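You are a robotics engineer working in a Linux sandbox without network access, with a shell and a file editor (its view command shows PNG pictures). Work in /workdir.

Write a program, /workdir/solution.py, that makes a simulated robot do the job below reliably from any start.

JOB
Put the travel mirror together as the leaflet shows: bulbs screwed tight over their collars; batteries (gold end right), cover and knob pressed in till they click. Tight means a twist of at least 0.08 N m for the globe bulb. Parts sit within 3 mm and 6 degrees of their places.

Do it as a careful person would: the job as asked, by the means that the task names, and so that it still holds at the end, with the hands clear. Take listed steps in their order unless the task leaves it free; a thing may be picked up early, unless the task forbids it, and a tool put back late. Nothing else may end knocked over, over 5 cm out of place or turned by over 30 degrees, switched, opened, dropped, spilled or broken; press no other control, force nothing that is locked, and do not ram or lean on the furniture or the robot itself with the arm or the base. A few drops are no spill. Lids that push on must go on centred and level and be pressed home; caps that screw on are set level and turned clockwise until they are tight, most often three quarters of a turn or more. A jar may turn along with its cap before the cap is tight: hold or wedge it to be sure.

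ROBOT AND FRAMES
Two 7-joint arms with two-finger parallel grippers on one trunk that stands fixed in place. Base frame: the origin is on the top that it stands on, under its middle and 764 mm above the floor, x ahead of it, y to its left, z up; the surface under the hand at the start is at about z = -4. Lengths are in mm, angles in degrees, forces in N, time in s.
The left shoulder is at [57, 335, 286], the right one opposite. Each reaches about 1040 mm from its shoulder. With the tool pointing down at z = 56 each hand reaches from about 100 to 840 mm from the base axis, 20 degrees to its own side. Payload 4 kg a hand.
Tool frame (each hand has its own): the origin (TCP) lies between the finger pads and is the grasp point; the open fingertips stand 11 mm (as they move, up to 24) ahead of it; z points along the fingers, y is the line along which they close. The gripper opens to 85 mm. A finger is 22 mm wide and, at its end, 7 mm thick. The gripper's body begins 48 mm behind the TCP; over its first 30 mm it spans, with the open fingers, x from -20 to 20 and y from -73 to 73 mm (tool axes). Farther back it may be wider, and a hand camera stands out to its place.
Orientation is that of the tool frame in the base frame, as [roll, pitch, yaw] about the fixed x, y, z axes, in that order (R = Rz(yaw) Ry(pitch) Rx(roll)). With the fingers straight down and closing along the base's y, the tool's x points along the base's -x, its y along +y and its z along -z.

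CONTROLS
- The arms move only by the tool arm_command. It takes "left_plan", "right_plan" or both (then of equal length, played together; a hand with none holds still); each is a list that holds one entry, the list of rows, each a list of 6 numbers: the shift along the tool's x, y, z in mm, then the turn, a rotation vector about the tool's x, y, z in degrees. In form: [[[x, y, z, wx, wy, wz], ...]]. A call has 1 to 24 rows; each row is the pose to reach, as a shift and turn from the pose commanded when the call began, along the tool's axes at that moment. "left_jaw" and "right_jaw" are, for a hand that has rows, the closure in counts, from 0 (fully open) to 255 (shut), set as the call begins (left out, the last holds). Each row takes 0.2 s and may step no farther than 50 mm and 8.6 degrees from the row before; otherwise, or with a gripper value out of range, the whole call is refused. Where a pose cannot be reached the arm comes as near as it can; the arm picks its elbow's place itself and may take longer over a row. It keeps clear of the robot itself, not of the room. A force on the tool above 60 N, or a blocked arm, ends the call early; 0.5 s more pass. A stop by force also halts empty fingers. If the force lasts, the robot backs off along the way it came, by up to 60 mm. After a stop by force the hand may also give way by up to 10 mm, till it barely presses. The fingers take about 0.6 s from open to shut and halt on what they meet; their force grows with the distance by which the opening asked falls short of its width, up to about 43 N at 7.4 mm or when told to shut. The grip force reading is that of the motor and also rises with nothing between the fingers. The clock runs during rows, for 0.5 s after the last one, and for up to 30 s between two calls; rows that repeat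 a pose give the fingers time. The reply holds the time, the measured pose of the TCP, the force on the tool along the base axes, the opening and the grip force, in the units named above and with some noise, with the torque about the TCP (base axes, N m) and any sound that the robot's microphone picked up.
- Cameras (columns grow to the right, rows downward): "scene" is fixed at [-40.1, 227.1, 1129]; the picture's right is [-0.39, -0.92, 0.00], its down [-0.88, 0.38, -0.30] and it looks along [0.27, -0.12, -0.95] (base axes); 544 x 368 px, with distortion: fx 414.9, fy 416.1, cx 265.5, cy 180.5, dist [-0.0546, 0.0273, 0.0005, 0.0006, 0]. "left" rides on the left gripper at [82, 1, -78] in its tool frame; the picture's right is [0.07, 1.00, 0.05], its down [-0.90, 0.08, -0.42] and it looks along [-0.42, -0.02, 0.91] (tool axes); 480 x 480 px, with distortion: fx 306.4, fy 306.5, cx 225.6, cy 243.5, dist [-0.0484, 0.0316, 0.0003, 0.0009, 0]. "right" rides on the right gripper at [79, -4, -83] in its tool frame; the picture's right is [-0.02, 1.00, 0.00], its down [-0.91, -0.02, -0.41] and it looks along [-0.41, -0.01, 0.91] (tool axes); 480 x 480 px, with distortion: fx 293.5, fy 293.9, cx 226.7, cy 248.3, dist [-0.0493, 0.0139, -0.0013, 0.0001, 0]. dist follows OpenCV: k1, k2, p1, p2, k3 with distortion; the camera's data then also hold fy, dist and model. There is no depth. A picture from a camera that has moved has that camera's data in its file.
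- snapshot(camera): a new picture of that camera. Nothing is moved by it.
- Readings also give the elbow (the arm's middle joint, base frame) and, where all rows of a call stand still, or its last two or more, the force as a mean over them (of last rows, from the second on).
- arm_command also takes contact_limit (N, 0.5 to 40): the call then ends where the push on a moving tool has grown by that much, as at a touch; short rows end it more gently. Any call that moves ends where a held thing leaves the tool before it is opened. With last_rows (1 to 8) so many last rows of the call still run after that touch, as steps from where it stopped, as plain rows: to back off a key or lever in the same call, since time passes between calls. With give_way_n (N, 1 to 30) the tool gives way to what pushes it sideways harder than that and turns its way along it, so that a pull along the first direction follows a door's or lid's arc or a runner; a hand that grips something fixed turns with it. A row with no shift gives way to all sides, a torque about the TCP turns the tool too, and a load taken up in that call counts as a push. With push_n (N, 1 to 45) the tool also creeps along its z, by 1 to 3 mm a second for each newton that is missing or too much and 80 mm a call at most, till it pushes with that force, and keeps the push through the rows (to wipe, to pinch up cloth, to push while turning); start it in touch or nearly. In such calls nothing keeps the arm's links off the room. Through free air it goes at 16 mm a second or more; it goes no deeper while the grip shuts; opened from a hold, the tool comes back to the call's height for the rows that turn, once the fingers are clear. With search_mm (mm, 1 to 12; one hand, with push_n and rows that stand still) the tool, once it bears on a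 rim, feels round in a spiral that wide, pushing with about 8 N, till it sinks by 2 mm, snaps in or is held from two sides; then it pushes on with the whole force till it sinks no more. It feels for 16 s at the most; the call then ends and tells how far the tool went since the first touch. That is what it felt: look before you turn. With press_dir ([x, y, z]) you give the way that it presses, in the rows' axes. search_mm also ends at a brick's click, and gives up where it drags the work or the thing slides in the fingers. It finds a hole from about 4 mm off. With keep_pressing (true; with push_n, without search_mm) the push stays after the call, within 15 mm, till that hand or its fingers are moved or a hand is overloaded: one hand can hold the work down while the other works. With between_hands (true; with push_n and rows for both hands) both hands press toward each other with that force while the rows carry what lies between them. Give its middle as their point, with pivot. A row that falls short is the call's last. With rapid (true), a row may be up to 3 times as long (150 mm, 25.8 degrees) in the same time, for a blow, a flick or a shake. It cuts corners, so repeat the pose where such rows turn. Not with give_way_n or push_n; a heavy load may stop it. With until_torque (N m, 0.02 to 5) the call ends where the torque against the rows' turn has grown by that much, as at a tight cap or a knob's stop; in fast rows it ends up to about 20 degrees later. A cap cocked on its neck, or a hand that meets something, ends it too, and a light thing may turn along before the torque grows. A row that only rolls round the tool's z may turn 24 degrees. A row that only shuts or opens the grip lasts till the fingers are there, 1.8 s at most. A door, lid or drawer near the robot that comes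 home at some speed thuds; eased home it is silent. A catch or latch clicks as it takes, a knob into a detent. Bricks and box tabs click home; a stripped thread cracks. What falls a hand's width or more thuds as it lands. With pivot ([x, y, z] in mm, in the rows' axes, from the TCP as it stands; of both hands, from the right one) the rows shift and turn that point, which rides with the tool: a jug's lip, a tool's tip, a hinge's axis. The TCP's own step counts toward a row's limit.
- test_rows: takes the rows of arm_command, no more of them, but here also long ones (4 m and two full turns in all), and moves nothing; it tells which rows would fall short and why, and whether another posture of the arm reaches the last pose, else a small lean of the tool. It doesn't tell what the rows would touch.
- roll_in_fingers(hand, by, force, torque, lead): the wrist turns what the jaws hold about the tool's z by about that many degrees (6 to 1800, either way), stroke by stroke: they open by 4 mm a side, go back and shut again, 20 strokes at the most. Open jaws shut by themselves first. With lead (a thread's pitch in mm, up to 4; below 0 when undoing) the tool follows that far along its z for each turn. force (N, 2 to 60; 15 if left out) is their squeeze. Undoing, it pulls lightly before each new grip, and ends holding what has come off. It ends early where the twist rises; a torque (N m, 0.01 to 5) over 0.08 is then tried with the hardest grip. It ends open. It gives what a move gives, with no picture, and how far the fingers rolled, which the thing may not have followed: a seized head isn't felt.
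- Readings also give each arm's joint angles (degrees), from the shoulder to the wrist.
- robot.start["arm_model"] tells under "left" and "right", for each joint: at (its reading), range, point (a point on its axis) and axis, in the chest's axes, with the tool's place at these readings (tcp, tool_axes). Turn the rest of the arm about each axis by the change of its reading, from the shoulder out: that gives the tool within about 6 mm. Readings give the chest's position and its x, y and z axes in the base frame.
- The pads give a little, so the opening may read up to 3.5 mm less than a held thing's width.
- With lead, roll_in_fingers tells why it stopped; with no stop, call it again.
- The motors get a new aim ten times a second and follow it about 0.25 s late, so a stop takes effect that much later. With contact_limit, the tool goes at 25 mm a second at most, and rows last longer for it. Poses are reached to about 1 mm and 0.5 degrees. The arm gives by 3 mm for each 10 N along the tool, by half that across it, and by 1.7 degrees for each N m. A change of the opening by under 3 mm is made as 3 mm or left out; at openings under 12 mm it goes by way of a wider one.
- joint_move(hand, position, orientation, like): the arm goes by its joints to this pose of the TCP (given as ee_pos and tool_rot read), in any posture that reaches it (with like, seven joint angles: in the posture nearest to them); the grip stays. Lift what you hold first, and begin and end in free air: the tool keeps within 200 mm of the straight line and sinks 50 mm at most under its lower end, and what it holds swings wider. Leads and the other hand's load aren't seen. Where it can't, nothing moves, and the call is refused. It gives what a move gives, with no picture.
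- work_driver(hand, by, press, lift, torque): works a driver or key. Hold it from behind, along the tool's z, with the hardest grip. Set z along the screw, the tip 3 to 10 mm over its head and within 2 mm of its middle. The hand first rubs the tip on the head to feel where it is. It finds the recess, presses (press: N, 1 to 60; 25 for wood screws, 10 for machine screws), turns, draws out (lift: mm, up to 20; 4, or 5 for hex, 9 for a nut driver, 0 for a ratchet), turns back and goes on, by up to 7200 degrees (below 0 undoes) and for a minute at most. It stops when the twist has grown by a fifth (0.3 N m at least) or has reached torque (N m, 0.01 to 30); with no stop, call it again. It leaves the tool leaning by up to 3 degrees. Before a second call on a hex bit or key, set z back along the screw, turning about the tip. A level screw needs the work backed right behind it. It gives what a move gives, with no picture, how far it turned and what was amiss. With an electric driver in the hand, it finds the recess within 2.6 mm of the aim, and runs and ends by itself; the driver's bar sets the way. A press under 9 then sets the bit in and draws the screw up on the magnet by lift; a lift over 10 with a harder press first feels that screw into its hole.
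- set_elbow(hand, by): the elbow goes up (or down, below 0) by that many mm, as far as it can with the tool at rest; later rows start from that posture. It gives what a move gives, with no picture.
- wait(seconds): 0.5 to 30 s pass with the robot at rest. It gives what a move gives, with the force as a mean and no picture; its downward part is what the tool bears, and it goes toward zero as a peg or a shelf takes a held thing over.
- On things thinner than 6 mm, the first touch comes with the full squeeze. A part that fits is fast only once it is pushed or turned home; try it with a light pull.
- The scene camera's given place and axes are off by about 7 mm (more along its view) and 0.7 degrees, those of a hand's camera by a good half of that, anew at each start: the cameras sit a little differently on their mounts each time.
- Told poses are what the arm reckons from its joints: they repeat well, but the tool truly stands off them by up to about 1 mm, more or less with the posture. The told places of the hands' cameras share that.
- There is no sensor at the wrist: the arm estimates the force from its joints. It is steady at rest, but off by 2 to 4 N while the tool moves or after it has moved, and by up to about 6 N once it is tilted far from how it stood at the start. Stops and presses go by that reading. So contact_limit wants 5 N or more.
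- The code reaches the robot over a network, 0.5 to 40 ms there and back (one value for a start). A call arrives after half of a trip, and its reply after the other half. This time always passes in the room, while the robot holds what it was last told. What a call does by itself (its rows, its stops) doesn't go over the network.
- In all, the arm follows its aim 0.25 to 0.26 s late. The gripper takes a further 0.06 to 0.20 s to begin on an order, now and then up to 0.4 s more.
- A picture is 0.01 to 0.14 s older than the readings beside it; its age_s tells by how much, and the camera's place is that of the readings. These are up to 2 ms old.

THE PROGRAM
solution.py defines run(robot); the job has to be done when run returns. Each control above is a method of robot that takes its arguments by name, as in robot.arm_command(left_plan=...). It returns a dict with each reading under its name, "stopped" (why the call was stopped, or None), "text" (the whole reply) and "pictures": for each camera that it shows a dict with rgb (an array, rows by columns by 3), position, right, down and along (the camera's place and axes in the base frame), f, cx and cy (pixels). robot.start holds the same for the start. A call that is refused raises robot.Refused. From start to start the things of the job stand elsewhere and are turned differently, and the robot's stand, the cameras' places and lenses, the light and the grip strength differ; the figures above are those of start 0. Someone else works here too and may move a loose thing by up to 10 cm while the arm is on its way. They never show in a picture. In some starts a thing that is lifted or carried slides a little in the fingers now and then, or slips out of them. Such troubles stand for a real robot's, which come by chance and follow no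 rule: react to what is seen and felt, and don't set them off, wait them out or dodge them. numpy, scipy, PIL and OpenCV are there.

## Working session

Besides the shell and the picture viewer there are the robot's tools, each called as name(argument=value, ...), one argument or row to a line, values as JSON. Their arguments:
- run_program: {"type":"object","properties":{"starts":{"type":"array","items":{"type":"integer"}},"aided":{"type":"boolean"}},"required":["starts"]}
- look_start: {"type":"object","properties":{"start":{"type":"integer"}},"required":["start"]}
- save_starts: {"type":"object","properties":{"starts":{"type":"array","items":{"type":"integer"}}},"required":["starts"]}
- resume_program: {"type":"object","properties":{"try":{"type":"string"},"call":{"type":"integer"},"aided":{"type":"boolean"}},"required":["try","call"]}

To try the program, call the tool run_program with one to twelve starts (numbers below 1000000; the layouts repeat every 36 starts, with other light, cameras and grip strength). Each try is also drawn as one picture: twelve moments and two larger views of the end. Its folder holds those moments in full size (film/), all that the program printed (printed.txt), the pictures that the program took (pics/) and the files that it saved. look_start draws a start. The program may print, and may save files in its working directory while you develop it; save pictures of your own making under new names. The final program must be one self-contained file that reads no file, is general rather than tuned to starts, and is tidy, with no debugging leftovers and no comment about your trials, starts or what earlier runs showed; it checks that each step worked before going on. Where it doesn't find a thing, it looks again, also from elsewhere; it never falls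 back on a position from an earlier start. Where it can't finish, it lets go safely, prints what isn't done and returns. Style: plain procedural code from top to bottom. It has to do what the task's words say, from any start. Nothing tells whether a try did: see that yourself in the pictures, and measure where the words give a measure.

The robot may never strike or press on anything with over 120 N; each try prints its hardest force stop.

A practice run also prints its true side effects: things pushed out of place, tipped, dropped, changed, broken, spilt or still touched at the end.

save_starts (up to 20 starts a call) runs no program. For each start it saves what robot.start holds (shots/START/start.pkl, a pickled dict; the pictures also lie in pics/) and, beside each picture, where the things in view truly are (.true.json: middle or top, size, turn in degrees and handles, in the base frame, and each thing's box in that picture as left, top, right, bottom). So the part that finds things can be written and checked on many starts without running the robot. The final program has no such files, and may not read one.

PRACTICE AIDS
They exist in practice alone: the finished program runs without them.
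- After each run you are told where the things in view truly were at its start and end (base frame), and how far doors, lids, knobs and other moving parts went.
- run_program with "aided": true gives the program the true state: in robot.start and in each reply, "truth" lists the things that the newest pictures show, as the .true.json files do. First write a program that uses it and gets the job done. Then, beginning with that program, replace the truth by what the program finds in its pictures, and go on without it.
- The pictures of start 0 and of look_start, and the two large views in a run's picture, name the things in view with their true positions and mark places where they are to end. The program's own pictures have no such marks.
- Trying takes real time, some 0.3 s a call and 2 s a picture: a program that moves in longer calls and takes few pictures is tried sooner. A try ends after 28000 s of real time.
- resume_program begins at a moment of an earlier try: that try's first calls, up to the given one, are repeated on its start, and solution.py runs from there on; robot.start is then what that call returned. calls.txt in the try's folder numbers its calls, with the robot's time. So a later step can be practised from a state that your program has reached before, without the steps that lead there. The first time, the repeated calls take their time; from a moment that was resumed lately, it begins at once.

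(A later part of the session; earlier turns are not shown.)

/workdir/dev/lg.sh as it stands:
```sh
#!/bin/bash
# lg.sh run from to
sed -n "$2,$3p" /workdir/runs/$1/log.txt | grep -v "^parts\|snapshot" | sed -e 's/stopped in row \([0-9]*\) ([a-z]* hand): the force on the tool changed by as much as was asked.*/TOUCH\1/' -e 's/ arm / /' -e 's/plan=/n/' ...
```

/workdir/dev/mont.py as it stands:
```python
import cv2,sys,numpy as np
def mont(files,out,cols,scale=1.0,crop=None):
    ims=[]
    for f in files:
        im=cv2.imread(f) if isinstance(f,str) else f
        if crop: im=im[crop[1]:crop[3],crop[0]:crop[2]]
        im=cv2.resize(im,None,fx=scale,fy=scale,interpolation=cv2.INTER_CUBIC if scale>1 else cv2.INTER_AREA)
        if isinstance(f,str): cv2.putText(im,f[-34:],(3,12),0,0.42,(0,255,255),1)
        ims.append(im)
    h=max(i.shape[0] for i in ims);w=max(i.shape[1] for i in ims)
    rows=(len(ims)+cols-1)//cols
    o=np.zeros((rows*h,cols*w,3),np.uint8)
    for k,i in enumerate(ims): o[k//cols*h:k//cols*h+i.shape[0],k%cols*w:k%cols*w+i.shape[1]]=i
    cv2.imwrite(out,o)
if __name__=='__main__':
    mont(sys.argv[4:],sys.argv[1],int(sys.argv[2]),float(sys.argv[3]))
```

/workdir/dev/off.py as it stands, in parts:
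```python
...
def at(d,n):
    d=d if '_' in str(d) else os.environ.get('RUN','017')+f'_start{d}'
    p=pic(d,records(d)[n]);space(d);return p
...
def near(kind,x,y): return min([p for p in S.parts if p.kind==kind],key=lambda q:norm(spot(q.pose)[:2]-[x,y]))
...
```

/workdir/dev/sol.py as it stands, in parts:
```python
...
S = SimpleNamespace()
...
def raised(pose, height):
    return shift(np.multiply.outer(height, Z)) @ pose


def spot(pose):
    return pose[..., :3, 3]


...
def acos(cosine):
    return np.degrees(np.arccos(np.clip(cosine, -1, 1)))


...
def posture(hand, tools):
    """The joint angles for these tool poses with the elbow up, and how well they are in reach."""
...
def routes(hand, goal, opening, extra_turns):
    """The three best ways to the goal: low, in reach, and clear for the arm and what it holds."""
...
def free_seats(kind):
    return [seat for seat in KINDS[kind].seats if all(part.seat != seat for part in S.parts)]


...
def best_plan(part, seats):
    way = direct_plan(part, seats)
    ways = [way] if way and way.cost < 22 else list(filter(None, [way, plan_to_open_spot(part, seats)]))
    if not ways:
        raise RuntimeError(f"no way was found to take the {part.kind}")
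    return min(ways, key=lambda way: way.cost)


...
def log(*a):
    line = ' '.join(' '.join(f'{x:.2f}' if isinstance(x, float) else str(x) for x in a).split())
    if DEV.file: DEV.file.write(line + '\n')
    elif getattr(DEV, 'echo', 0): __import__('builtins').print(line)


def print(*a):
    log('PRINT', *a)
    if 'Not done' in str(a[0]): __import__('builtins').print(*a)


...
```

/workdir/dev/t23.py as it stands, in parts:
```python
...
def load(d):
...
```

```bash
cd /workdir/dev; export OMP_NUM_THREADS=1; sed -n '576,579p' ../runs/028_start240/calls.txt | cut -c1-300; cat > /tmp/a.py <<'E'
from off import *
p=at('028_start240',568)
b=near('bulb',439,259)
way=best_plan(b,free_seats('bulb')); print(way.hand,way.cost,spot(way.place),acos(-way.tool[2,2]))
p=at('028_start240',572)
b=near('bulb',439,259)
way=best_plan(b,free_seats('bulb')); print(way.hand,way.cost,spot(way.place),acos(-way.tool[2,2]))
h=way.hand;S.held=b;S.in_hand=inv(way.tool)@b.pose;S.aim[h]=raised(way.tool,20)
goal=raised(way.place@inv(S.in_hand),55)
print(posture(h,S.aim[h]).joints,posture(h,goal).joints)
for e in (0,-1,1):
    for t in routes(h,goal,37,e)[:2]:
        a=posture(h,t);print(e,len(t),'j5',np.unwrap(a.joints[:,4],period=360)[::4].round().astype(int),'j6',a.joints[::4,5].round().astype(int),'j7',np.unwrap(a.joints[:,6],period=360)[::4].round().astype(int),a.spare.min())
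m=pickle.load(open(glob.glob('/workdir/shots/*/start.pkl')[0],'rb'))['arm_model']['left'];print(m['range'])
E
PYTHONPATH=.:$PYTHONPATH python3 /tmp/a.py; cd ..; grep -h "out of reach" runs/02[3-8]*/log.txt | grep "^#" | cut -c1-200 | head -20
```

```text
576 864.0 s test_rows
577 869.4 s arm_command
578 872.9 s arm_command
579 873.7 s arm_command
left 18.62908654218496 [346.35 175.58  40.38] 29.999999999999993
left 18.49948024645509 [346.35 175.58  40.38] 29.999999999999993
[-12.21  34.97   0.   134.99 -93.91  27.73 -20.36] [ 84.05  48.29   0.   142.07  80.68  57.77 168.18]
0 19 j5 [ -74 -123 -213 -248 -270] j6 [29 16 22 42 54] j7 [-43  17 108 141 158] -3.8311532080115285e-07
0 19 j5 [ -74 -124 -213 -248 -270] j6 [29 16 22 42 54] j7 [-43  18 108 141 158] -3.8311532080115285e-07
-1 33 j5 [ -74  -93 -135 -191 -225 -243 -256 -269 -279] j6 [29 21 15 17 27 38 48 54 58] j7 [ -43  -62  -61  -49  -60  -88 -122 -158 -192] -3.824515886208246e-07
-1 33 j5 [ -74  -99 -135 -191 -225 -243 -256 -269 -279] j6 [29 22 15 17 27 38 48 54 58] j7 [ -43  -53  -61  -49  -60  -88 -122 -158 -192] -3.824515886208246e-07
1 62 j5 [ -74  -82  -94 -113 -140 -171 -198 -217 -229 -239 -247 -254 -260 -267 -273 -278] j6 [29 25 20 17 15 15 18 23 29 35 41 46 50 53 55 57] j7 [-43  -7  32  77 129 184 235 277 313 345 376 405 434 462 490 520] -3.8342381003531045e-07
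1 62 j5 [ -74  -85 -100 -116 -140 -171 -198 -217 -229 -239 -247 -254 -260 -267 -273 -278] j6 [29 25 21 18 15 15 18 23 29 35 41 46 50 53 55 57] j7 [-43  -2  40  81 129 184 235 277 313 345 376 405 434 462 490 520] -3.8342381003531045e-07
[[-175.0, 175.0], [-126.0, 126.0], [-175.0, 175.0], [2.0, 145.0], [-175.0, 175.0], [-117.0, 117.0], [-175.0, 175.0]]
#524 t811 arm l plan=24 p [379.6, 484.9, 103.6] F [0 0 0] Tz -0.02 op 37.2/34 j [ 36 38 79 145 -95 34 175] left hand out of reach, approached as far as the arm can: row 5 (row 5: joint 4, 7 at its end
#11 t24 arm l plan=5,jaw=0 p [367.0, 19.7, 413.2] F [ 3 -3 0] Tz 0.00 op 85.2/0 j [176 -26 91 80 41 94 -84] left hand out of reach, approached as far as the arm can: row 2 (row 2: joint 1 at its end (
#643 t1078 set l by=213.7 p [477.3, 418.8, 76.7] F [0 0 1] Tz 0.09 op 59.9/0 j [ -63 53 -68 117 -116 -42 174] left hand out of reach, approached as far as the arm can: row 1
#650 t1090 set l by=99.9 p [299.2, 346.4, 98.8] F [1 2 1] Tz 0.08 op 37.3/30 j [ -51 55 -40 106 -174 -73 141] left hand out of reach, approached as far as the arm can: row 1
#662 t1105 set l by=70.6 p [300.8, 344.4, 92.7] F [ 1 -1 1] Tz -0.03 op 60.5/0 j [ -44 48 -35 110 -174 -67 145] left hand out of reach, approached as far as the arm can: row 1
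#685 t1136 set l by=85.7 p [299.2, 345.8, 99.3] F [2 1 1] Tz -0.11 op 35.9/30 j [ -51 55 -40 106 -174 -73 140] left hand out of reach, approached as far as the arm can: row 1
#967 t1639 arm l plan=23,push=5,unti=0.3 p [326.2, -80.8, 72.5] F [ 0 -3 -8] Tz -0.06 op 35.9/28 j [ 19 81 -94 95 -99 -94 176] left hand out of reach, approached as far as the arm can: row 22 (row 22:
#578 t873 arm l plan=24 p [431.1, 190.5, 102.3] F [ 0 -1 0] Tz 0.01 op 37.2/37 j [ 72 111 142 145 -96 118 175] left hand out of reach, approached as far as the arm can: row 11 (row 11: joint 4, 6, 7 a
#579 t874 arm l plan=1,cont=8 p [432.1, 189.0, 110.4] F [ 0 -2 -1] Tz -0.07 op 37.2/37 j [ 72 110 142 144 -94 117 176] left hand out of reach, approached as far as the arm can: row 1 (row 1: joint 4, 
#581 t876 arm l plan=3 p [432.7, 188.0, 117.2] F [ 0 -1 0] Tz -0.08 op 46.8/0 j [ 72 109 144 144 -93 118 176] left hand out of reach, approached as far as the arm can: row 1 (row 1: joint 4, 6, 7 at i
#588 t878 arm l plan=5 p [433.9, 186.5, 129.3] F [ 0 -1 -1] Tz -0.17 op 46.8/0 j [ 72 107 145 142 -91 117 176] left hand out of reach, approached as far as the arm can: row 1 (row 1: joint 6, 7 at its
#537 t853 arm l plan=24 p [388.4, 476.3, 103.7] F [-1 1 3] Tz -0.33 op 37.4/33 j [ 32 30 41 145 -54 -13 176] left hand out of reach, approached as far as the arm can: row 14 (row 14: joint 4, 7 at its
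```

```bash
cd /workdir; cat > dev/t70.py <<'E'
import glob,re,sys,collections
c=collections.Counter();odd=0
for d in sorted(sum([glob.glob('/workdir/runs/'+a+'*') for a in sys.argv[1:]],[])):
    L=[l for l in open(d+'/log.txt') if l.startswith(('#','PRINT'))];k=0
    for i,l in enumerate(L):
        if ' test ' in l[:12]: k+=1;continue
        if k:
            c[k]+=1
            if k<6:
                j=i
                while ' arm ' in L[j+1][:12] and 'plan=24' in L[j]: j+=1
                prev=[m for m in L[:i] if ' arm '+l.split()[3] in m[:20]]
                print(d[-12:],k,l.split()[0],re.findall(r'j \[.*?\]',prev[-1]) if prev else '',re.findall(r'j \[.*?\]',L[j]),re.findall(r'\(row \d+: ([^;(]*)',L[i-k]))
        k=0
        m=re.findall(r' j \[(.*?)\]',l)
        if m:
            q=[int(x) for x in m[0].split()]
            if q[1]>80 or abs(q[2])>110: odd+=1;print('   odd',d[-12:],l[:130].strip())
print(c,odd)
E
python3 dev/t70.py 026 027 028 | cut -c1-190 | tail -50
```

```text
026_start222 3 #896 ['j [-120 33 -71 77 -149 -92 152]'] ['j [ -79 22 -49 117 -175 -49 -48]'] ['joint 6, 7 at its end ']
   odd 026_start222 #967 t1639 arm l plan=23,push=5,unti=0.3 p [326.2, -80.8, 72.5] F [ 0 -3 -8] Tz -0.06 op 35.9/28 j [ 19 81 -94 95 -99 -94 176] lef
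   odd 026_start222 #968 t1640 arm l plan=1 p [326.2, -80.4, 73.4] F [ 0 -1 -8] Tz 0.07 op 35.9/29 j [ 21 89 -105 94 -92 -105 175]
   odd 026_start222 #969 t1641 arm l plan=2,jaw=120 p [326.1, -80.3, 73.8] F [-1 -1 0] Tz -0.08 op 44.8/0 j [ 21 89 -105 94 -92 -105 175]
   odd 026_start222 #970 t1642 arm l plan=3 p [326.1, -80.6, 126.6] F [ 0 -1 0] Tz -0.12 op 44.8/0 j [ 23 87 -112 92 -94 -112 175]
   odd 026_start222 #1053 t1788 arm l plan=1 p [263.8, -75.7, 75.1] F [-2 -5 0] Tz -0.02 op 36.7/29 j [ 28 83 -97 98 -99 -101 175]
   odd 026_start222 #1054 t1790 arm l plan=2,jaw=118 p [263.8, -75.7, 75.0] F [-1 0 0] Tz 0.03 op 45.1/0 j [ 28 83 -97 98 -99 -101 175]
   odd 026_start222 #1055 t1791 arm l plan=3 p [263.8, -74.8, 125.0] F [ 1 -2 0] Tz -0.06 op 45.1/0 j [ 29 81 -104 95 -101 -109 175]
   odd 026_start224 #510 t784 arm r plan=10,jaw=78 p [404.8, 367.6, 68.5] F [-1 1 0] Tz -0.08 op 59.2/0 j [ 25 81 -63 64 26 27 54]
   odd 026_start224 #511 t785 arm r plan=1 p [404.9, 369.3, 70.7] F [ 0 1 -1] Tz -0.13 op 59.2/0 j [ 25 81 -63 64 26 27 54]
   odd 026_start224 #513 t787 arm r plan=2,cont=9,jaw=114 p [405.2, 368.3, 26.1] F [-1 1 1] Tz -0.02 op 47.2/0 j [ 25 85 -62 63 27 25 57]
   odd 026_start224 #514 t788 arm r plan=2,jaw=255 p [405.0, 368.3, 25.9] F [-1 1 1] Tz -0.03 op 36.4/36 j [ 25 85 -62 63 27 25 57]
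   odd 026_start224 #515 t790 arm r plan=1,cont=12 p [405.2, 368.2, 46.0] F [ 0 1 -2] Tz -0.04 op 36.4/36 j [ 25 83 -62 64 26 26 56]
   odd 026_start226 #38 t80 arm l plan=5,jaw=0 p [283.6, 121.6, 230.1] F [-1 -2 -1] Tz 0.00 op 85.2/0 j [ -8 60 -113 114 52 98 37]
   odd 026_start226 #248 t362 arm l plan=15,jaw=0 p [354.6, -250.2, 99.4] F [-1 0 1] Tz 0.10 op 84.8/0 j [ 34 81 -65 32 24 90 -7]
   odd 026_start226 #251 t366 arm l plan=15,jaw=0 p [356.0, -273.0, 106.6] F [-1 0 0] Tz 0.09 op 84.8/0 j [ 40 81 -73 27 38 93 83]
   odd 026_start231 #284 t450 arm l plan=18,jaw=0 p [383.2, -244.2, 46.5] F [-3 -3 2] Tz 0.24 op 85.1/0 j [ 8 92 -67 71 3 42 59]
   odd 027_start217 #821 t1315 arm r plan=3 p [269.9, 257.2, 73.9] F [1 1 2] Tz 0.12 op 35.7/32 j [ 24 82 -59 61 0 63 102]
   odd 027_start217 #822 t1316 arm r plan=1,cont=7 p [269.9, 256.8, 49.1] F [0 0 8] Tz 0.08 op 35.7/32 j [ 24 85 -58 60 1 62 104]
   odd 027_start217 #823 t1318 arm r plan=2,jaw=121 p [269.9, 256.7, 47.0] F [-1 1 2] Tz 0.04 op 44.3/0 j [ 24 85 -58 60 1 62 104]
   odd 027_start230 #525 t846 arm r plan=17,jaw=72 p [462.2, 457.4, 73.0] F [2 0 0] Tz 0.18 op 60.7/0 j [ 86 89 78 22 -35 53 -61]
   odd 027_start230 #527 t848 arm r plan=2,cont=9,jaw=108 p [463.0, 457.3, 27.1] F [ 0 0 -1] Tz 0.09 op 48.8/0 j [ 85 93 79 19 -34 52 -65]
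   odd 027_start230 #528 t850 arm r plan=2,jaw=255 p [463.0, 457.2, 27.3] F [-1 -1 -1] Tz 0.09 op 38.7/46 j [ 85 93 79 19 -34 52 -65]
   odd 027_start230 #529 t851 arm r plan=1,cont=12 p [462.9, 457.6, 47.4] F [1 1 0] Tz -0.21 op 38.7/47 j [ 86 91 78 20 -34 52 -64]
027_start230 3 #534 ['j [ 86 91 78 20 -34 52 -64]'] ['j [ 70 66 46 59 -83 54 -104]'] ['joint 7 at its end ']
   odd 027_start233 #32 t65 arm r plan=17,jaw=0 p [380.2, -234.7, 192.3] F [-1 -3 0] Tz -0.27 op 85.3/0 j [ -59 81 -103 110 40 73 3]
   odd 027_start235 #405 t630 arm r plan=7,jaw=0 p [387.8, 235.8, 98.0] F [-2 2 0] Tz 0.10 op 85.0/0 j [ 35 82 -48 22 3 96 70]
   odd 027_start235 #661 t1094 arm r plan=6,jaw=0 p [456.0, 377.3, 95.1] F [-1 2 -1] Tz 0.18 op 85.0/0 j [ 37 81 -40 28 -10 62 55]
   odd 027_start235 #757 t1264 arm r plan=1,cont=7 p [337.4, 387.9, 45.6] F [0 0 2] Tz 0.21 op 36.3/33 j [ 36 81 -50 50 -2 45 83]
   odd 027_start235 #758 t1265 arm r plan=2,jaw=119 p [337.6, 387.2, 43.0] F [-1 1 -2] Tz 0.04 op 45.2/0 j [ 36 81 -50 50 -2 45 83]
   odd 027_start237 #328 t492 arm l plan=13,jaw=0 p [399.5, -214.2, 101.0] F [ 0 -3 0] Tz -0.29 op 85.0/0 j [ 37 85 -52 13 11 105 63]
   odd 028_start239 #723 t1198 arm r plan=14,jaw=77 p [303.2, 217.3, 74.3] F [-3 4 3] Tz 0.21 op 59.2/0 j [ 20 83 -68 61 18 68 93] stops so far: 1, th
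   odd 028_start239 #725 t1200 arm r plan=2,cont=9,jaw=113 p [303.3, 216.9, 28.8] F [-2 3 0] Tz 0.24 op 47.2/0 j [ 20 87 -67 60 19 66 96] stops so far
   odd 028_start239 #726 t1202 arm r plan=2,jaw=255 p [303.4, 217.0, 29.1] F [-2 4 0] Tz 0.22 op 36.0/33 j [ 20 87 -67 60 19 66 96] stops so far: 1, t
   odd 028_start239 #727 t1203 arm r plan=1,cont=12 p [302.9, 216.8, 49.3] F [-3 5 0] Tz 0.28 op 36.0/33 j [ 20 86 -68 61 20 67 94] stops so far: 1, t
   odd 028_start240 #578 t873 arm l plan=24 p [431.1, 190.5, 102.3] F [ 0 -1 0] Tz 0.01 op 37.2/37 j [ 72 111 142 145 -96 118 175] left hand out of re
   odd 028_start240 #579 t874 arm l plan=1,cont=8 p [432.1, 189.0, 110.4] F [ 0 -2 -1] Tz -0.07 op 37.2/37 j [ 72 110 142 144 -94 117 176] left hand o
   odd 028_start240 #580 t875 arm l plan=2,jaw=116 p [432.4, 189.2, 109.6] F [ 0 -2 -1] Tz -0.02 op 46.8/0 j [ 72 110 142 144 -94 117 176]
   odd 028_start240 #581 t876 arm l plan=3 p [432.7, 188.0, 117.2] F [ 0 -1 0] Tz -0.08 op 46.8/0 j [ 72 109 144 144 -93 118 176] left hand out of rea
   odd 028_start240 #588 t878 arm l plan=5 p [433.9, 186.5, 129.3] F [ 0 -1 -1] Tz -0.17 op 46.8/0 j [ 72 107 145 142 -91 117 176] left hand out of re
   odd 028_start240 #991 t1516 arm l plan=15,jaw=0 p [602.0, -507.3, 62.3] F [1 1 0] Tz -0.19 op 85.2/0 j [ 62 90 14 16 33 13 -41]
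   odd 028_start240 #992 t1517 arm l plan=2 p [599.6, -515.2, 94.1] F [1 0 1] Tz -0.11 op 85.2/0 j [ 62 88 11 15 32 15 -38]
   odd 028_start240 #1221 t1851 arm l plan=8,jaw=0 p [639.1, -372.5, 97.2] F [ 1 -1 0] Tz -0.09 op 85.2/0 j [ 70 81 29 30 34 38 -33]
   odd 028_start240 #1222 t1852 arm l plan=1 p [636.0, -374.0, 99.0] F [ 1 -2 2] Tz 0.13 op 85.2/0 j [ 70 81 29 30 34 39 -33]
028_start243 3 #602 ['j [-50 36 18 133 -45 46 -2]'] ['j [-92 54 -35 143 -42 30 158]'] ['joint 4, 7 at its end ']
   odd 028_start244 #2 t6 arm l plan=24 p [294.2, 649.4, 345.3] F [1 1 1] Tz 0.05 op 85.2/0 j [ 82 -16 126 88 12 83 42]
   odd 028_start244 #3 t8 arm l plan=12 p [136.9, 763.7, 344.7] F [2 0 0] Tz 0.01 op 85.2/0 j [ 74 -20 147 79 10 84 -6]
   odd 028_start244 #8 t18 arm l plan=1 p [136.9, 763.6, 344.8] F [2 1 0] Tz 0.06 op 85.2/0 j [ 74 -20 147 79 10 84 -6]
   odd 028_start245 #394 t592 arm l plan=13,jaw=0 p [425.5, -232.0, 87.3] F [ 0 -2 -1] Tz -0.26 op 85.1/0 j [ 27 85 -73 31 29 88 129]
Counter({6: 35, 3: 5}) 154
```

```bash
cd /workdir; dev/lg.sh 028_start239 238 345 215 | grep -v "^follow\|^tray" | cut -c1-215; sed -n '238,345p' runs/028_start239/log.txt | grep snapshot | tr '\n' ' '
```

```text
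in seat battery [-2.64 0.37 1.05] [0.81]
===== cover [105.33 144.49 2.33] -> [ -28. -106. 9.7]
#184 t274 r n22,jaw=0 p [104.8, 86.0, 164.0] F [ 0 1 -1] Tz 0.23 op 85.1/0 j [ 46 27 -53 116 40 42 -34]
measured cover [104.5 143.96 2.75] 0.00 [0.95]
plan cover seat right cost 10.64 lean 6.00 w 26.81 [ 244.92 -128.99 32.11]
#187 t278 r n12,jaw=109 p [104.1, 176.1, 66.1] F [0 0 0] Tz 0.01 op 49.1/0 j [ 58 49 -44 98 47 46 -34]
last look [ 0.23 0.12 -0. ] -0.01 [0.97 1. ]
#189 t280 r n2,cont=9,jaw=145 p [104.0, 177.1, 21.5] F [0 1 1] Tz 0.13 op 36.4/0 j [ 60 53 -41 99 51 41 -38]
#190 t282 r n2,jaw=255 p [105.0, 177.1, 21.4] F [0 2 3] Tz 0.29 op 26.8/34 j [ 60 53 -41 99 51 41 -38]
#191 t283 r n1,cont=12 p [104.9, 176.4, 41.8] F [ 0 2 -2] Tz 0.14 op 0.0/25 j [ 59 51 -42 99 49 44 -36] stopped in row 1 (right hand): the held thing left the tool; the commanded pose is now the measured one
PRINT Trouble: the part slipped out of the fingers
#192 t284 r n2,jaw=228 p [104.9, 176.4, 41.6] F [ 0 2 -2] Tz 0.14 op 10.1/0 j [ 59 51 -42 99 49 44 -36]
#193 t285 r n3 p [104.9, 176.3, 92.0] F [0 0 0] Tz 0.10 op 10.1/0 j [ 57 46 -46 97 44 49 -32]
===== cover [104.9 176.4 23.01] -> [ -28. -106. 9.7]
#195 t291 r n19,jaw=0 p [83.4, 138.8, 189.4] F [-2 0 0] Tz 0.00 op 85.1/0 j [ 62 27 -34 101 20 48 -106]
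#198 t294 r n8,jaw=0 p [108.4, 118.1, 134.5] F [-2 0 0] Tz 0.00 op 85.1/0 j [ 44 32 -38 112 1 30 -106]
free fit -1.78 1.45 [1. 1.] flat [1. 0.99]
measured cover [104.19 144.71 2.75] 0.00 [1. 0.99]
plan cover seat right cost 15.90 lean 0.00 w 26.81 [ 244.92 -128.99 32.11]
#201 t299 r n20,jaw=109 p [104.1, 144.7, 65.1] F [-2 2 0] Tz 0.11 op 49.1/0 j [ 55 51 -50 98 47 54 -34]
last look [-0.34 -0.39 -0.01] 0.14 [0.99 0.92 0.74]
#203 t302 r n2,cont=9,jaw=145 p [103.7, 144.3, 19.7] F [-1 1 -1] Tz 0.11 op 37.3/0 j [ 57 55 -46 99 50 49 -37]
#204 t303 r n2,jaw=255 p [103.7, 144.3, 19.9] F [-1 0 -1] Tz 0.12 op 27.2/34 j [ 57 55 -46 99 50 49 -37]
#205 t304 r n1,cont=12 p [103.5, 144.1, 40.4] F [0 2 0] Tz 0.20 op 27.2/34 j [ 56 53 -48 99 49 52 -36]
#207 t308 r n13 p [244.9, -128.7, 104.7] F [-1 2 0] Tz 0.12 op 27.2/34 j [ 0 33 -65 133 47 43 -4]
in hand [ 0.03 0. 17.16] moved [-0. 0.1 0.05] [ 0. -1.32 0. ] 0.86 27
#209 t309 r n3 p [243.4, -127.9, 75.8] F [-1 1 1] Tz 0.06 op 27.2/33 j [ 6 35 -58 135 54 37 -10]
#210 t310 r n1,cont=9 p [243.4, -128.4, 58.5] F [-1 0 1] Tz 0.15 op 26.8/34 j [ 9 37 -53 136 59 34 -15] TOUCH1
over place [-0.19 -0.3 9.21]
#211 t320 r n2,push=9,sear=4,pres=[-0.0, -0.0, 1.0] p [243.9, -126.8, 53.8] F [-1 2 1] Tz 0.09 op 26.8/34 j [ 12 37 -51 136 60 34 -16] stopped in row 2 (right hand): it sank and bears again, or is held from two side
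#212 t320 r n1 p [243.9, -126.8, 53.8] F [-1 2 1] Tz 0.10 op 26.8/34 j [ 12 37 -51 136 60 34 -16]
over place [0.39 1.04 4.51]
#213 t322 r n6,cont=18 p [243.9, -126.5, 53.8] F [-2 3 1] Tz 0.11 op 26.8/34 j [ 12 37 -51 136 60 34 -16] TOUCH4
over place [0.39 1.34 4.51]
#214 t323 r n1 p [244.0, -126.7, 53.8] F [0 1 2] Tz 0.08 op 26.8/34 j [ 12 37 -51 136 60 34 -16]
#215 t324 r n2,jaw=148 p [243.9, -126.7, 53.7] F [-1 1 1] Tz 0.11 op 36.0/0 j [ 12 37 -51 136 60 34 -16]
#216 t325 r n3 p [243.6, -126.7, 103.7] F [ 0 1 -1] Tz 0.14 op 36.0/0 j [ 2 32 -63 133 46 42 -3]
#218 t327 r n4,jaw=255 p [244.1, -127.9, 82.9] F [-1 1 0] Tz 0.09 op 0.0/27 j [ 6 33 -56 134 49 37 -11]
#219 t328 r n1,cont=8 p [243.8, -127.4, 69.5] F [-1 1 2] Tz 0.13 op 0.0/24 j [ 9 34 -53 135 53 34 -14] TOUCH1
#220 t330 r n4 p [243.7, -127.3, 68.8] F [-2 0 19] Tz 0.07 op 0.0/25 j [ 10 34 -52 135 53 34 -14]
#221 t331 r n3 p [243.7, -127.2, 68.6] F [-2 0 32] Tz 0.10 op 0.0/24 j [ 10 34 -52 135 53 35 -15]
#222 t332 r n3 p [243.7, -127.1, 68.5] F [-2 -2 42] Tz 0.07 op 0.0/24 j [ 10 34 -52 135 53 35 -15]
#223 t333 r n3 p [243.6, -127.1, 68.4] F [-2 -3 51] Tz 0.06 op 0.0/24 j [ 11 34 -52 135 53 35 -15]
pressed 4.34 3.24
#224 t334 r n4 p [243.4, -129.1, 108.2] F [-1 2 -2] Tz -0.03 op 0.0/28 j [ 1 30 -62 133 42 40 -4]
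PRINT Trouble: the cover did not click
#225 t335 r n2,jaw=228 p [243.5, -128.9, 108.1] F [-1 2 -2] Tz 0.06 op 10.1/0 j [ 1 30 -62 133 42 40 -4]
#226 t336 r n3 p [243.6, -128.8, 158.3] F [ 0 1 -2] Tz 0.19 op 10.1/0 j [-10 25 -74 128 32 50 5]
===== cover [ 243.72 -128. 32.08] -> [ -28. -106. 9.7]
#228 t340 r n5,jaw=0 p [281.1, -149.1, 198.6] F [-1 2 -2] Tz 0.22 op 85.1/0 j [-21 32 -78 116 26 66 19]
#231 t344 r n12,jaw=0 p [239.2, -101.0, 164.3] F [0 1 0] Tz 0.14 op 85.1/0 j [ 22 36 -72 121 49 76 28]
free fit -0.42 2.46 [0.91 0.74] flat [0.91 0.34]
measured cover [ 242.81 -127.3 32. ] 0.00 [0.91 0.34]
#234 t348 r n17,jaw=0 p [305.2, -268.0, 215.0] F [-2 2 -1] Tz -0.02 op 85.1/0 j [-71 50 -89 119 15 64 30]
#235 t350 set r by=120.9 p [304.7, -268.3, 215.1] F [-1 0 0] Tz -0.03 op 85.1/0 j [-52 21 -43 119 -17 66 74]
direction 66.00 55.41 1.03
PRINT Trouble: the cover is not where it was seen
===== cover [ 245.52 -132.66 39.16] -> [ -28. -106. 9.7]
#238 t354 r n7,jaw=0 p [262.0, -227.9, 181.3] F [-1 0 2] Tz 0.02 op 85.1/0 j [-42 14 -39 132 -23 53 46]
#241 t358 r n12,jaw=0 p [273.7, -162.0, 167.0] F [0 0 0] Tz 0.07 op 85.1/0 j [ -6 19 -48 121 10 54 40]
free fit 0.57 2.10 [0.95 0.89] flat [0.61 0.67]
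measured cover [ 243.74 -128.15 36.29] 2.10 [0.95 0.89]
plan cover seat right cost 5.43 lean 2.10 w 26.81 [ 243.72 -128. 32.08]
#244 t360 r n6,jaw=109 p [240.1, -92.0, 97.7] F [1 1 0] Tz 0.15 op 49.1/0 j [ 23 27 -39 128 28 37 13]
last look [-0.1 0.86 -0. ] 0.07 [0.89 0.9 0.83]
#246 t363 r n2,cont=9,jaw=145 p [240.6, -92.0, 52.4] F [-2 2 1] Tz 0.11 op 37.3/0 j [ 30 33 -31 130 35 28 6]
#247 t364 r n2,jaw=255 p [241.3, -92.0, 53.3] F [-2 -1 1] Tz 0.10 op 27.2/34 j [ 30 32 -31 130 35 28 6] stopped in row 2 (right hand): the force on the tool passed its limit at 75 N (the readings are from after the 
#248 t366 r n1,cont=12 p [239.8, -91.6, 72.6] F [-1 2 -3] Tz 0.07 op 27.2/34 j [ 28 30 -34 130 32 31 8] stops so far: 1, the hardest at 75 N
#250 t367 r n4 p [240.2, -92.8, 104.9] F [-1 1 0] Tz 0.04 op 27.2/34 j [ 22 24 -39 129 27 34 14] stops so far: 1, the hardest at 75 N
in hand [-34.82 0. 18.11] moved [-0.59 -0.1 -3.65] [0. 1.42 0. ] 0.83 27
#252 t368 r n3 p [240.6, -92.3, 71.7] F [-1 1 -1] Tz 0.19 op 27.2/34 j [ 27 29 -33 131 33 28 8] stops so far: 1, the hardest at 75 N
#253 t370 r n1,cont=9 p [240.9, -92.9, 47.5] F [-1 2 2] Tz 0.09 op 26.8/34 j [ 32 32 -27 132 38 23 4] TOUCH1
over place [-0.3 0.05 1.25]
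#254 t372 r n4,cont=18 p [240.9, -92.7, 47.3] F [0 0 0] Tz 0.22 op 26.8/34 j [ 32 32 -27 133 38 23 3] TOUCH4
over place [-0.34 0.27 0.99]
#255 t372 r n1 p [240.9, -92.7, 47.2] F [-1 0 0] Tz 0.18 op 26.8/33 j [ 32 32 -27 133 38 23 3] stops so far: 1, the hardest at 75 N
#256 t373 r n2,jaw=148 p [240.9, -92.9, 47.0] F [0 0 0] Tz 0.04 op 36.0/0 j [ 32 32 -27 133 38 22 4] stops so far: 1, the hardest at 75 N
#257 t374 r n3 p [241.2, -92.8, 97.6] F [ 0 3 -2] Tz 0.10 op 36.0/0 j [ 23 25 -38 130 29 33 13] stops so far: 1, the hardest at 75 N
#259 t376 r n4,jaw=255 p [244.3, -128.2, 83.0] F [ 1 2 -1] Tz 0.17 op 0.0/27 j [ 21 25 -34 135 30 27 11] stops so far: 1, the hardest at 75 N
#260 t378 r n1,cont=8 p [244.4, -128.1, 65.7] F [0 2 2] Tz 0.12 op 0.0/24 j [ 24 27 -30 136 34 24 7] TOUCH1
#261 t379 r n4 p [244.8, -127.5, 65.0] F [-1 0 19] Tz 0.12 op 0.0/24 j [ 25 27 -29 136 34 23 7] stops so far: 1, the hardest at 75 N
#262 t380 r n3 p [244.5, -127.7, 64.0] F [-4 -1 30] Tz 0.10 op 0.0/23 j [ 25 27 -29 136 35 23 6] heard: snap stops so far: 1, the hardest at 75 N
pressed 0.66 -1.04 snap
#263 t382 r n4 p [244.7, -128.0, 108.3] F [-1 1 -1] Tz -0.01 op 0.0/27 j [ 16 21 -39 132 24 34 16] stops so far: 1, the hardest at 75 N
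#185 snapshot right #188 snapshot right #196 snapshot right #199 snapshot right #202 snapshot right #208 snapshot right #229 snapshot right #232 snapshot right #236 snapshot right #239 snapshot right #242 snapshot right #245 snapshot right #251 snapshot right #264 snapshot right 
```

```bash
cd /workdir; grep -B3 -A0 "test right" runs/028_start241/log.txt | grep -A1 " arm l " | grep -B1 "test right" | sed -E -e 's/.* j \[/j [/' -e 's/.*fall short: //' | grep -v "^--" | paste - - | cut -c1-300 | head -14
```

```text
j [-49 21 46 79 -15 86 15]	row 15, 16, 17 (row 15: the arm would meet the robot's body; short by 11.0 mm and 1.0 degrees; no clear posture reaches the last pose from here; it does with the tool turned by [26.0, 5.0, -15.0] degrees about the base axes)
j [-57 19 34 79 -11 85 10]	row 15, 16, 17 (row 15: the arm would meet the robot's body; short by 9.0 mm and 2.0 degrees; no clear posture reaches the last pose from here; it does with the tool turned by [26.0, 5.0, -15.0] degrees about the base axes)
j [-79 18 1 78 0 84 1]	row 15, 16 (row 15: the arm would meet the other arm; short by 145.0 mm and 0.0 degrees; another posture of the arm reaches the last pose)
j [-50 21 45 79 -14 86 14]	row 15, 16, 17 (row 15: the arm would meet the robot's body; short by 11.0 mm and 1.0 degrees; no clear posture reaches the last pose from here; it does with the tool turned by [26.0, 5.0, -15.0] degrees about the base axes)
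j [-58 18 31 79 -10 85 10]	row 15, 16, 17 (row 15: the arm would meet the robot's body; short by 9.0 mm and 2.0 degrees; no clear posture reaches the last pose from here; it does with the tool turned by [26.0, 5.0, -15.0] degrees about the base axes)
j [-84 18 -6 78 2 84 -2]	row 15, 16 (row 15: the arm would meet the other arm; short by 140.0 mm and 0.0 degrees; another posture of the arm reaches the last pose)
j [-50 21 46 79 -14 86 14]	row 15, 16, 17 (row 15: the arm would meet the robot's body; short by 11.0 mm and 1.0 degrees; no clear posture reaches the last pose from here; it does with the tool turned by [26.0, 5.0, -15.0] degrees about the base axes)
j [-64 18 24 78 -7 85 7]	row 15, 16, 17 (row 15: the arm would meet the robot's body; short by 9.0 mm and 2.0 degrees; no clear posture reaches the last pose from here; it does with the tool turned by [26.0, 5.0, -15.0] degrees about the base axes)
j [-57 19 34 79 -11 85 10]	row 15, 16 (row 15: the arm would meet the other arm; short by 156.0 mm and 0.0 degrees; another posture of the arm reaches the last pose)
j [-54 20 39 79 -12 86 12]	row 15, 16, 17 (row 15: the arm would meet the robot's body; short by 11.0 mm and 1.0 degrees; no clear posture reaches the last pose from here; it does with the tool turned by [26.0, 5.0, -15.0] degrees about the base axes)
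j [-70 18 15 79 -4 84 4]	row 15, 16, 17 (row 15: the arm would meet the robot's body; short by 9.0 mm and 2.0 degrees; no clear posture reaches the last pose from here; it does with the tool turned by [26.0, 5.0, -15.0] degrees about the base axes)
j [-57 19 34 79 -11 85 11]	row 15, 16 (row 15: the arm would meet the other arm; short by 156.0 mm and 0.0 degrees; another posture of the arm reaches the last pose)
j [-56 19 35 79 -11 85 11]	row 15, 16, 17 (row 15: the arm would meet the robot's body; short by 11.0 mm and 1.0 degrees; no clear posture reaches the last pose from here; it does with the tool turned by [26.0, 5.0, -15.0] degrees about the base axes)
j [-80 18 1 78 0 84 0]	row 15, 16, 17 (row 15: the arm would meet the robot's body; short by 9.0 mm and 2.0 degrees; no clear posture reaches the last pose from here; it does with the tool turned by [26.0, 5.0, -15.0] degrees about the base axes)
```

```bash
cd /workdir; cp -r dev/src dev/src_bak5; sed -n '12,165p' dev/src/10_head.py | grep -v "^$"; cat dev/sub.py
```

```text
from scipy.interpolate import RegularGridInterpolator
from scipy.ndimage import distance_transform_edt, label
from scipy.spatial.transform import Rotation
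X, Y, Z = np.eye(3)
DOWN = np.diag([1.0, -1.0, -1.0, 1.0])
# The robot.
HANDS = ("left", "right")
OUTWARD = {"left": 1, "right": -1}
UPPER_ARM, FOREARM, WRIST_TO_TCP = 420.8, 314.4, 309.5
FULL_OPENING = 85.0
TABLE_HEIGHT = -4.0  # roughly; the cameras measure it
STIFFNESS = 2.6  # N/mm along the tool
LOOSE_HOLD = 8  # the cost from which a hold is not good enough to fit a part with
# The kit, at scale 1 and in the mirror's frame: from the middle of its top face, x points to the
# right (the gold ends' way) and y toward the leaflet. The scale is measured.
MAT_LEVEL, TABLE_LEVEL, TRAY_LEVEL = -22.0, -31.2, -4.3
MAT = (-434, 430, -158.6, 180.6)
FRAME = (-160, 160, -133.8, 135.8)
GLASS = (-90, 90, -74.3, 122.7)
TRAY = (-351.8, -213, -56.7, 148.7)
SOCKETS = [(x, y) for x in (-126, 126) for y in (99, 31, -37)]
CRADLES = [(-114.7 + 57.8 * i, -106) for i in range(4)]
SHAFT = (128, -106)
THREAD_LEAD = 2.5
TIGHT = 0.25  # N m: well over the 0.08 that is asked for, and over the reading's drift
TRAY_HOLES = [(-282.4 + x, 46 + y) for x in (-37.5, 37.5) for y in (-75, 0, 75)]
# What the program knows at present; run() fills it.
S = SimpleNamespace()
# ---------------------------------------------------------------- geometry
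def shift(offset):
    offset = np.asarray(offset, float)
    pose = np.zeros(offset.shape[:-1] + (4, 4)) + np.eye(4)
    pose[..., :3, 3] = offset
    return pose
def turn(axis, degrees=1.0):
    vectors = np.multiply.outer(np.asarray(degrees, float), axis)
    matrices = Rotation.from_rotvec(vectors.reshape(-1, 3), degrees=True).as_matrix()
    pose = shift(0 * vectors)
    pose[..., :3, :3] = matrices.reshape(vectors.shape[:-1] + (3, 3))
    return pose
def nudge(values):
    return shift(values[:3]) @ turn(values[3:6])
def turned(pose, rotation):
    """The pose turned about its own origin by a rotation that is given in base axes."""
    return shift(spot(pose)) @ rotation @ shift(-spot(pose)) @ pose
def raised(pose, height):
    return shift(np.multiply.outer(height, Z)) @ pose
def spot(pose):
    return pose[..., :3, 3]
def apply(pose, points):
    return points @ np.swapaxes(pose[..., :3, :3], -1, -2) + pose[..., None, :3, 3]
def combined(*stacks):
    """Every product of one pose from each stack."""
    poses = np.eye(4)[None]
    for stack in stacks:
        poses = (poses[:, None] @ np.reshape(stack, (1, -1, 4, 4))).reshape(-1, 4, 4)
    return poses
def pose_gap(poses, other):
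    """How far apart poses are; a degree counts as about 2.5 mm."""
    return norm((poses - other) @ np.diag([100, 100, 100, 1]), axis=(-2, -1))
def turn_vector(pose):
    return Rotation.from_matrix(pose[..., :3, :3]).as_rotvec(degrees=True)
def unit(vectors):
    return vectors / (norm(vectors, axis=-1, keepdims=True) + 1e-9)
def dot(a, b):
    return (a * b).sum(-1)
def acos(cosine):
    return np.degrees(np.arccos(np.clip(cosine, -1, 1)))
def atan2(y, x):
    return np.degrees(np.arctan2(y, x))
def swing(start, end):
    """The shortest turn that takes one direction to another."""
    return turn(unit(np.cross(start, end)) * acos(dot(start, end))[..., None])
def box(x0, x1, y0, y1, z0, z1):
    return np.array([[x, y, z] for x in (x0, x1) for y in (y0, y1) for z in (z0, z1)], float)
def circle(radius, z, centre=(0, 0), count=36):
    angles = np.arange(count) * 2 * np.pi / count
    return np.c_[radius * np.cos(angles), radius * np.sin(angles), 0 * angles] + (*centre, z)
def lathe(profile, centre=(0, 0)):
    return np.concatenate([circle(radius, z, centre) for radius, z in profile])
def rectangle(x0, x1, y0, y1, z):
    corners = np.array([[x0, y0, z], [x1, y0, z], [x1, y1, z], [x0, y1, z]], float)
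    return np.concatenate([np.linspace(a, b, int(norm(b - a) / 10) + 1, endpoint=False)
                           for a, b in zip(corners, np.roll(corners, -1, 0))])
def on_mirror(x, y, z):
    return S.mirror @ shift(S.scale * np.array([x, y, z]))
def on_kit(x, y, z):
    """Like on_mirror, but for the mat, tray and leaflet, which stay if the mirror slides."""
    return S.kit @ shift(S.scale * np.array([x, y, z]))
def inside(area, frame, points):
    """How far the points lie inside an area of the kit; below 0 outside it."""
    x, y = np.moveaxis(apply(inv(frame), points)[..., :2] / S.scale, -1, 0)
    return np.min([x - area[0], area[1] - x, y - area[2], area[3] - y], axis=0)
def ground_level(points):
    """The height of the table, mat, tray or mirror under the points."""
    if S.kit is None:
        return 0 * points[..., 2]
    level = np.select([inside(FRAME, S.mirror, points) > 0, inside(TRAY, S.tray, points) > 0,
                       inside(MAT, S.kit, points) > 0], [0, TRAY_LEVEL, MAT_LEVEL], TABLE_LEVEL)
    return S.kit[2, 3] + S.scale * level
def sub(f,a,b):
    s=open('/workdir/dev/src/'+f).read(); assert s.count(a)==1,(f,a,s.count(a)); open('/workdir/dev/src/'+f,'w').write(s.replace(a,b))
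def redef(name,text):
    import glob,re
    for f in sorted(glob.glob('/workdir/dev/src/*.py')):
        s=open(f).read();m=re.search(r'^def '+name+r'\(.*?(?=^\S|\Z)',s,re.S|re.M)
        if m: open(f,'w').write(s[:m.start()]+(text.strip('\n')+'\n\n\n' if text else '')+s[m.end():]);return
    raise KeyError(name)
```

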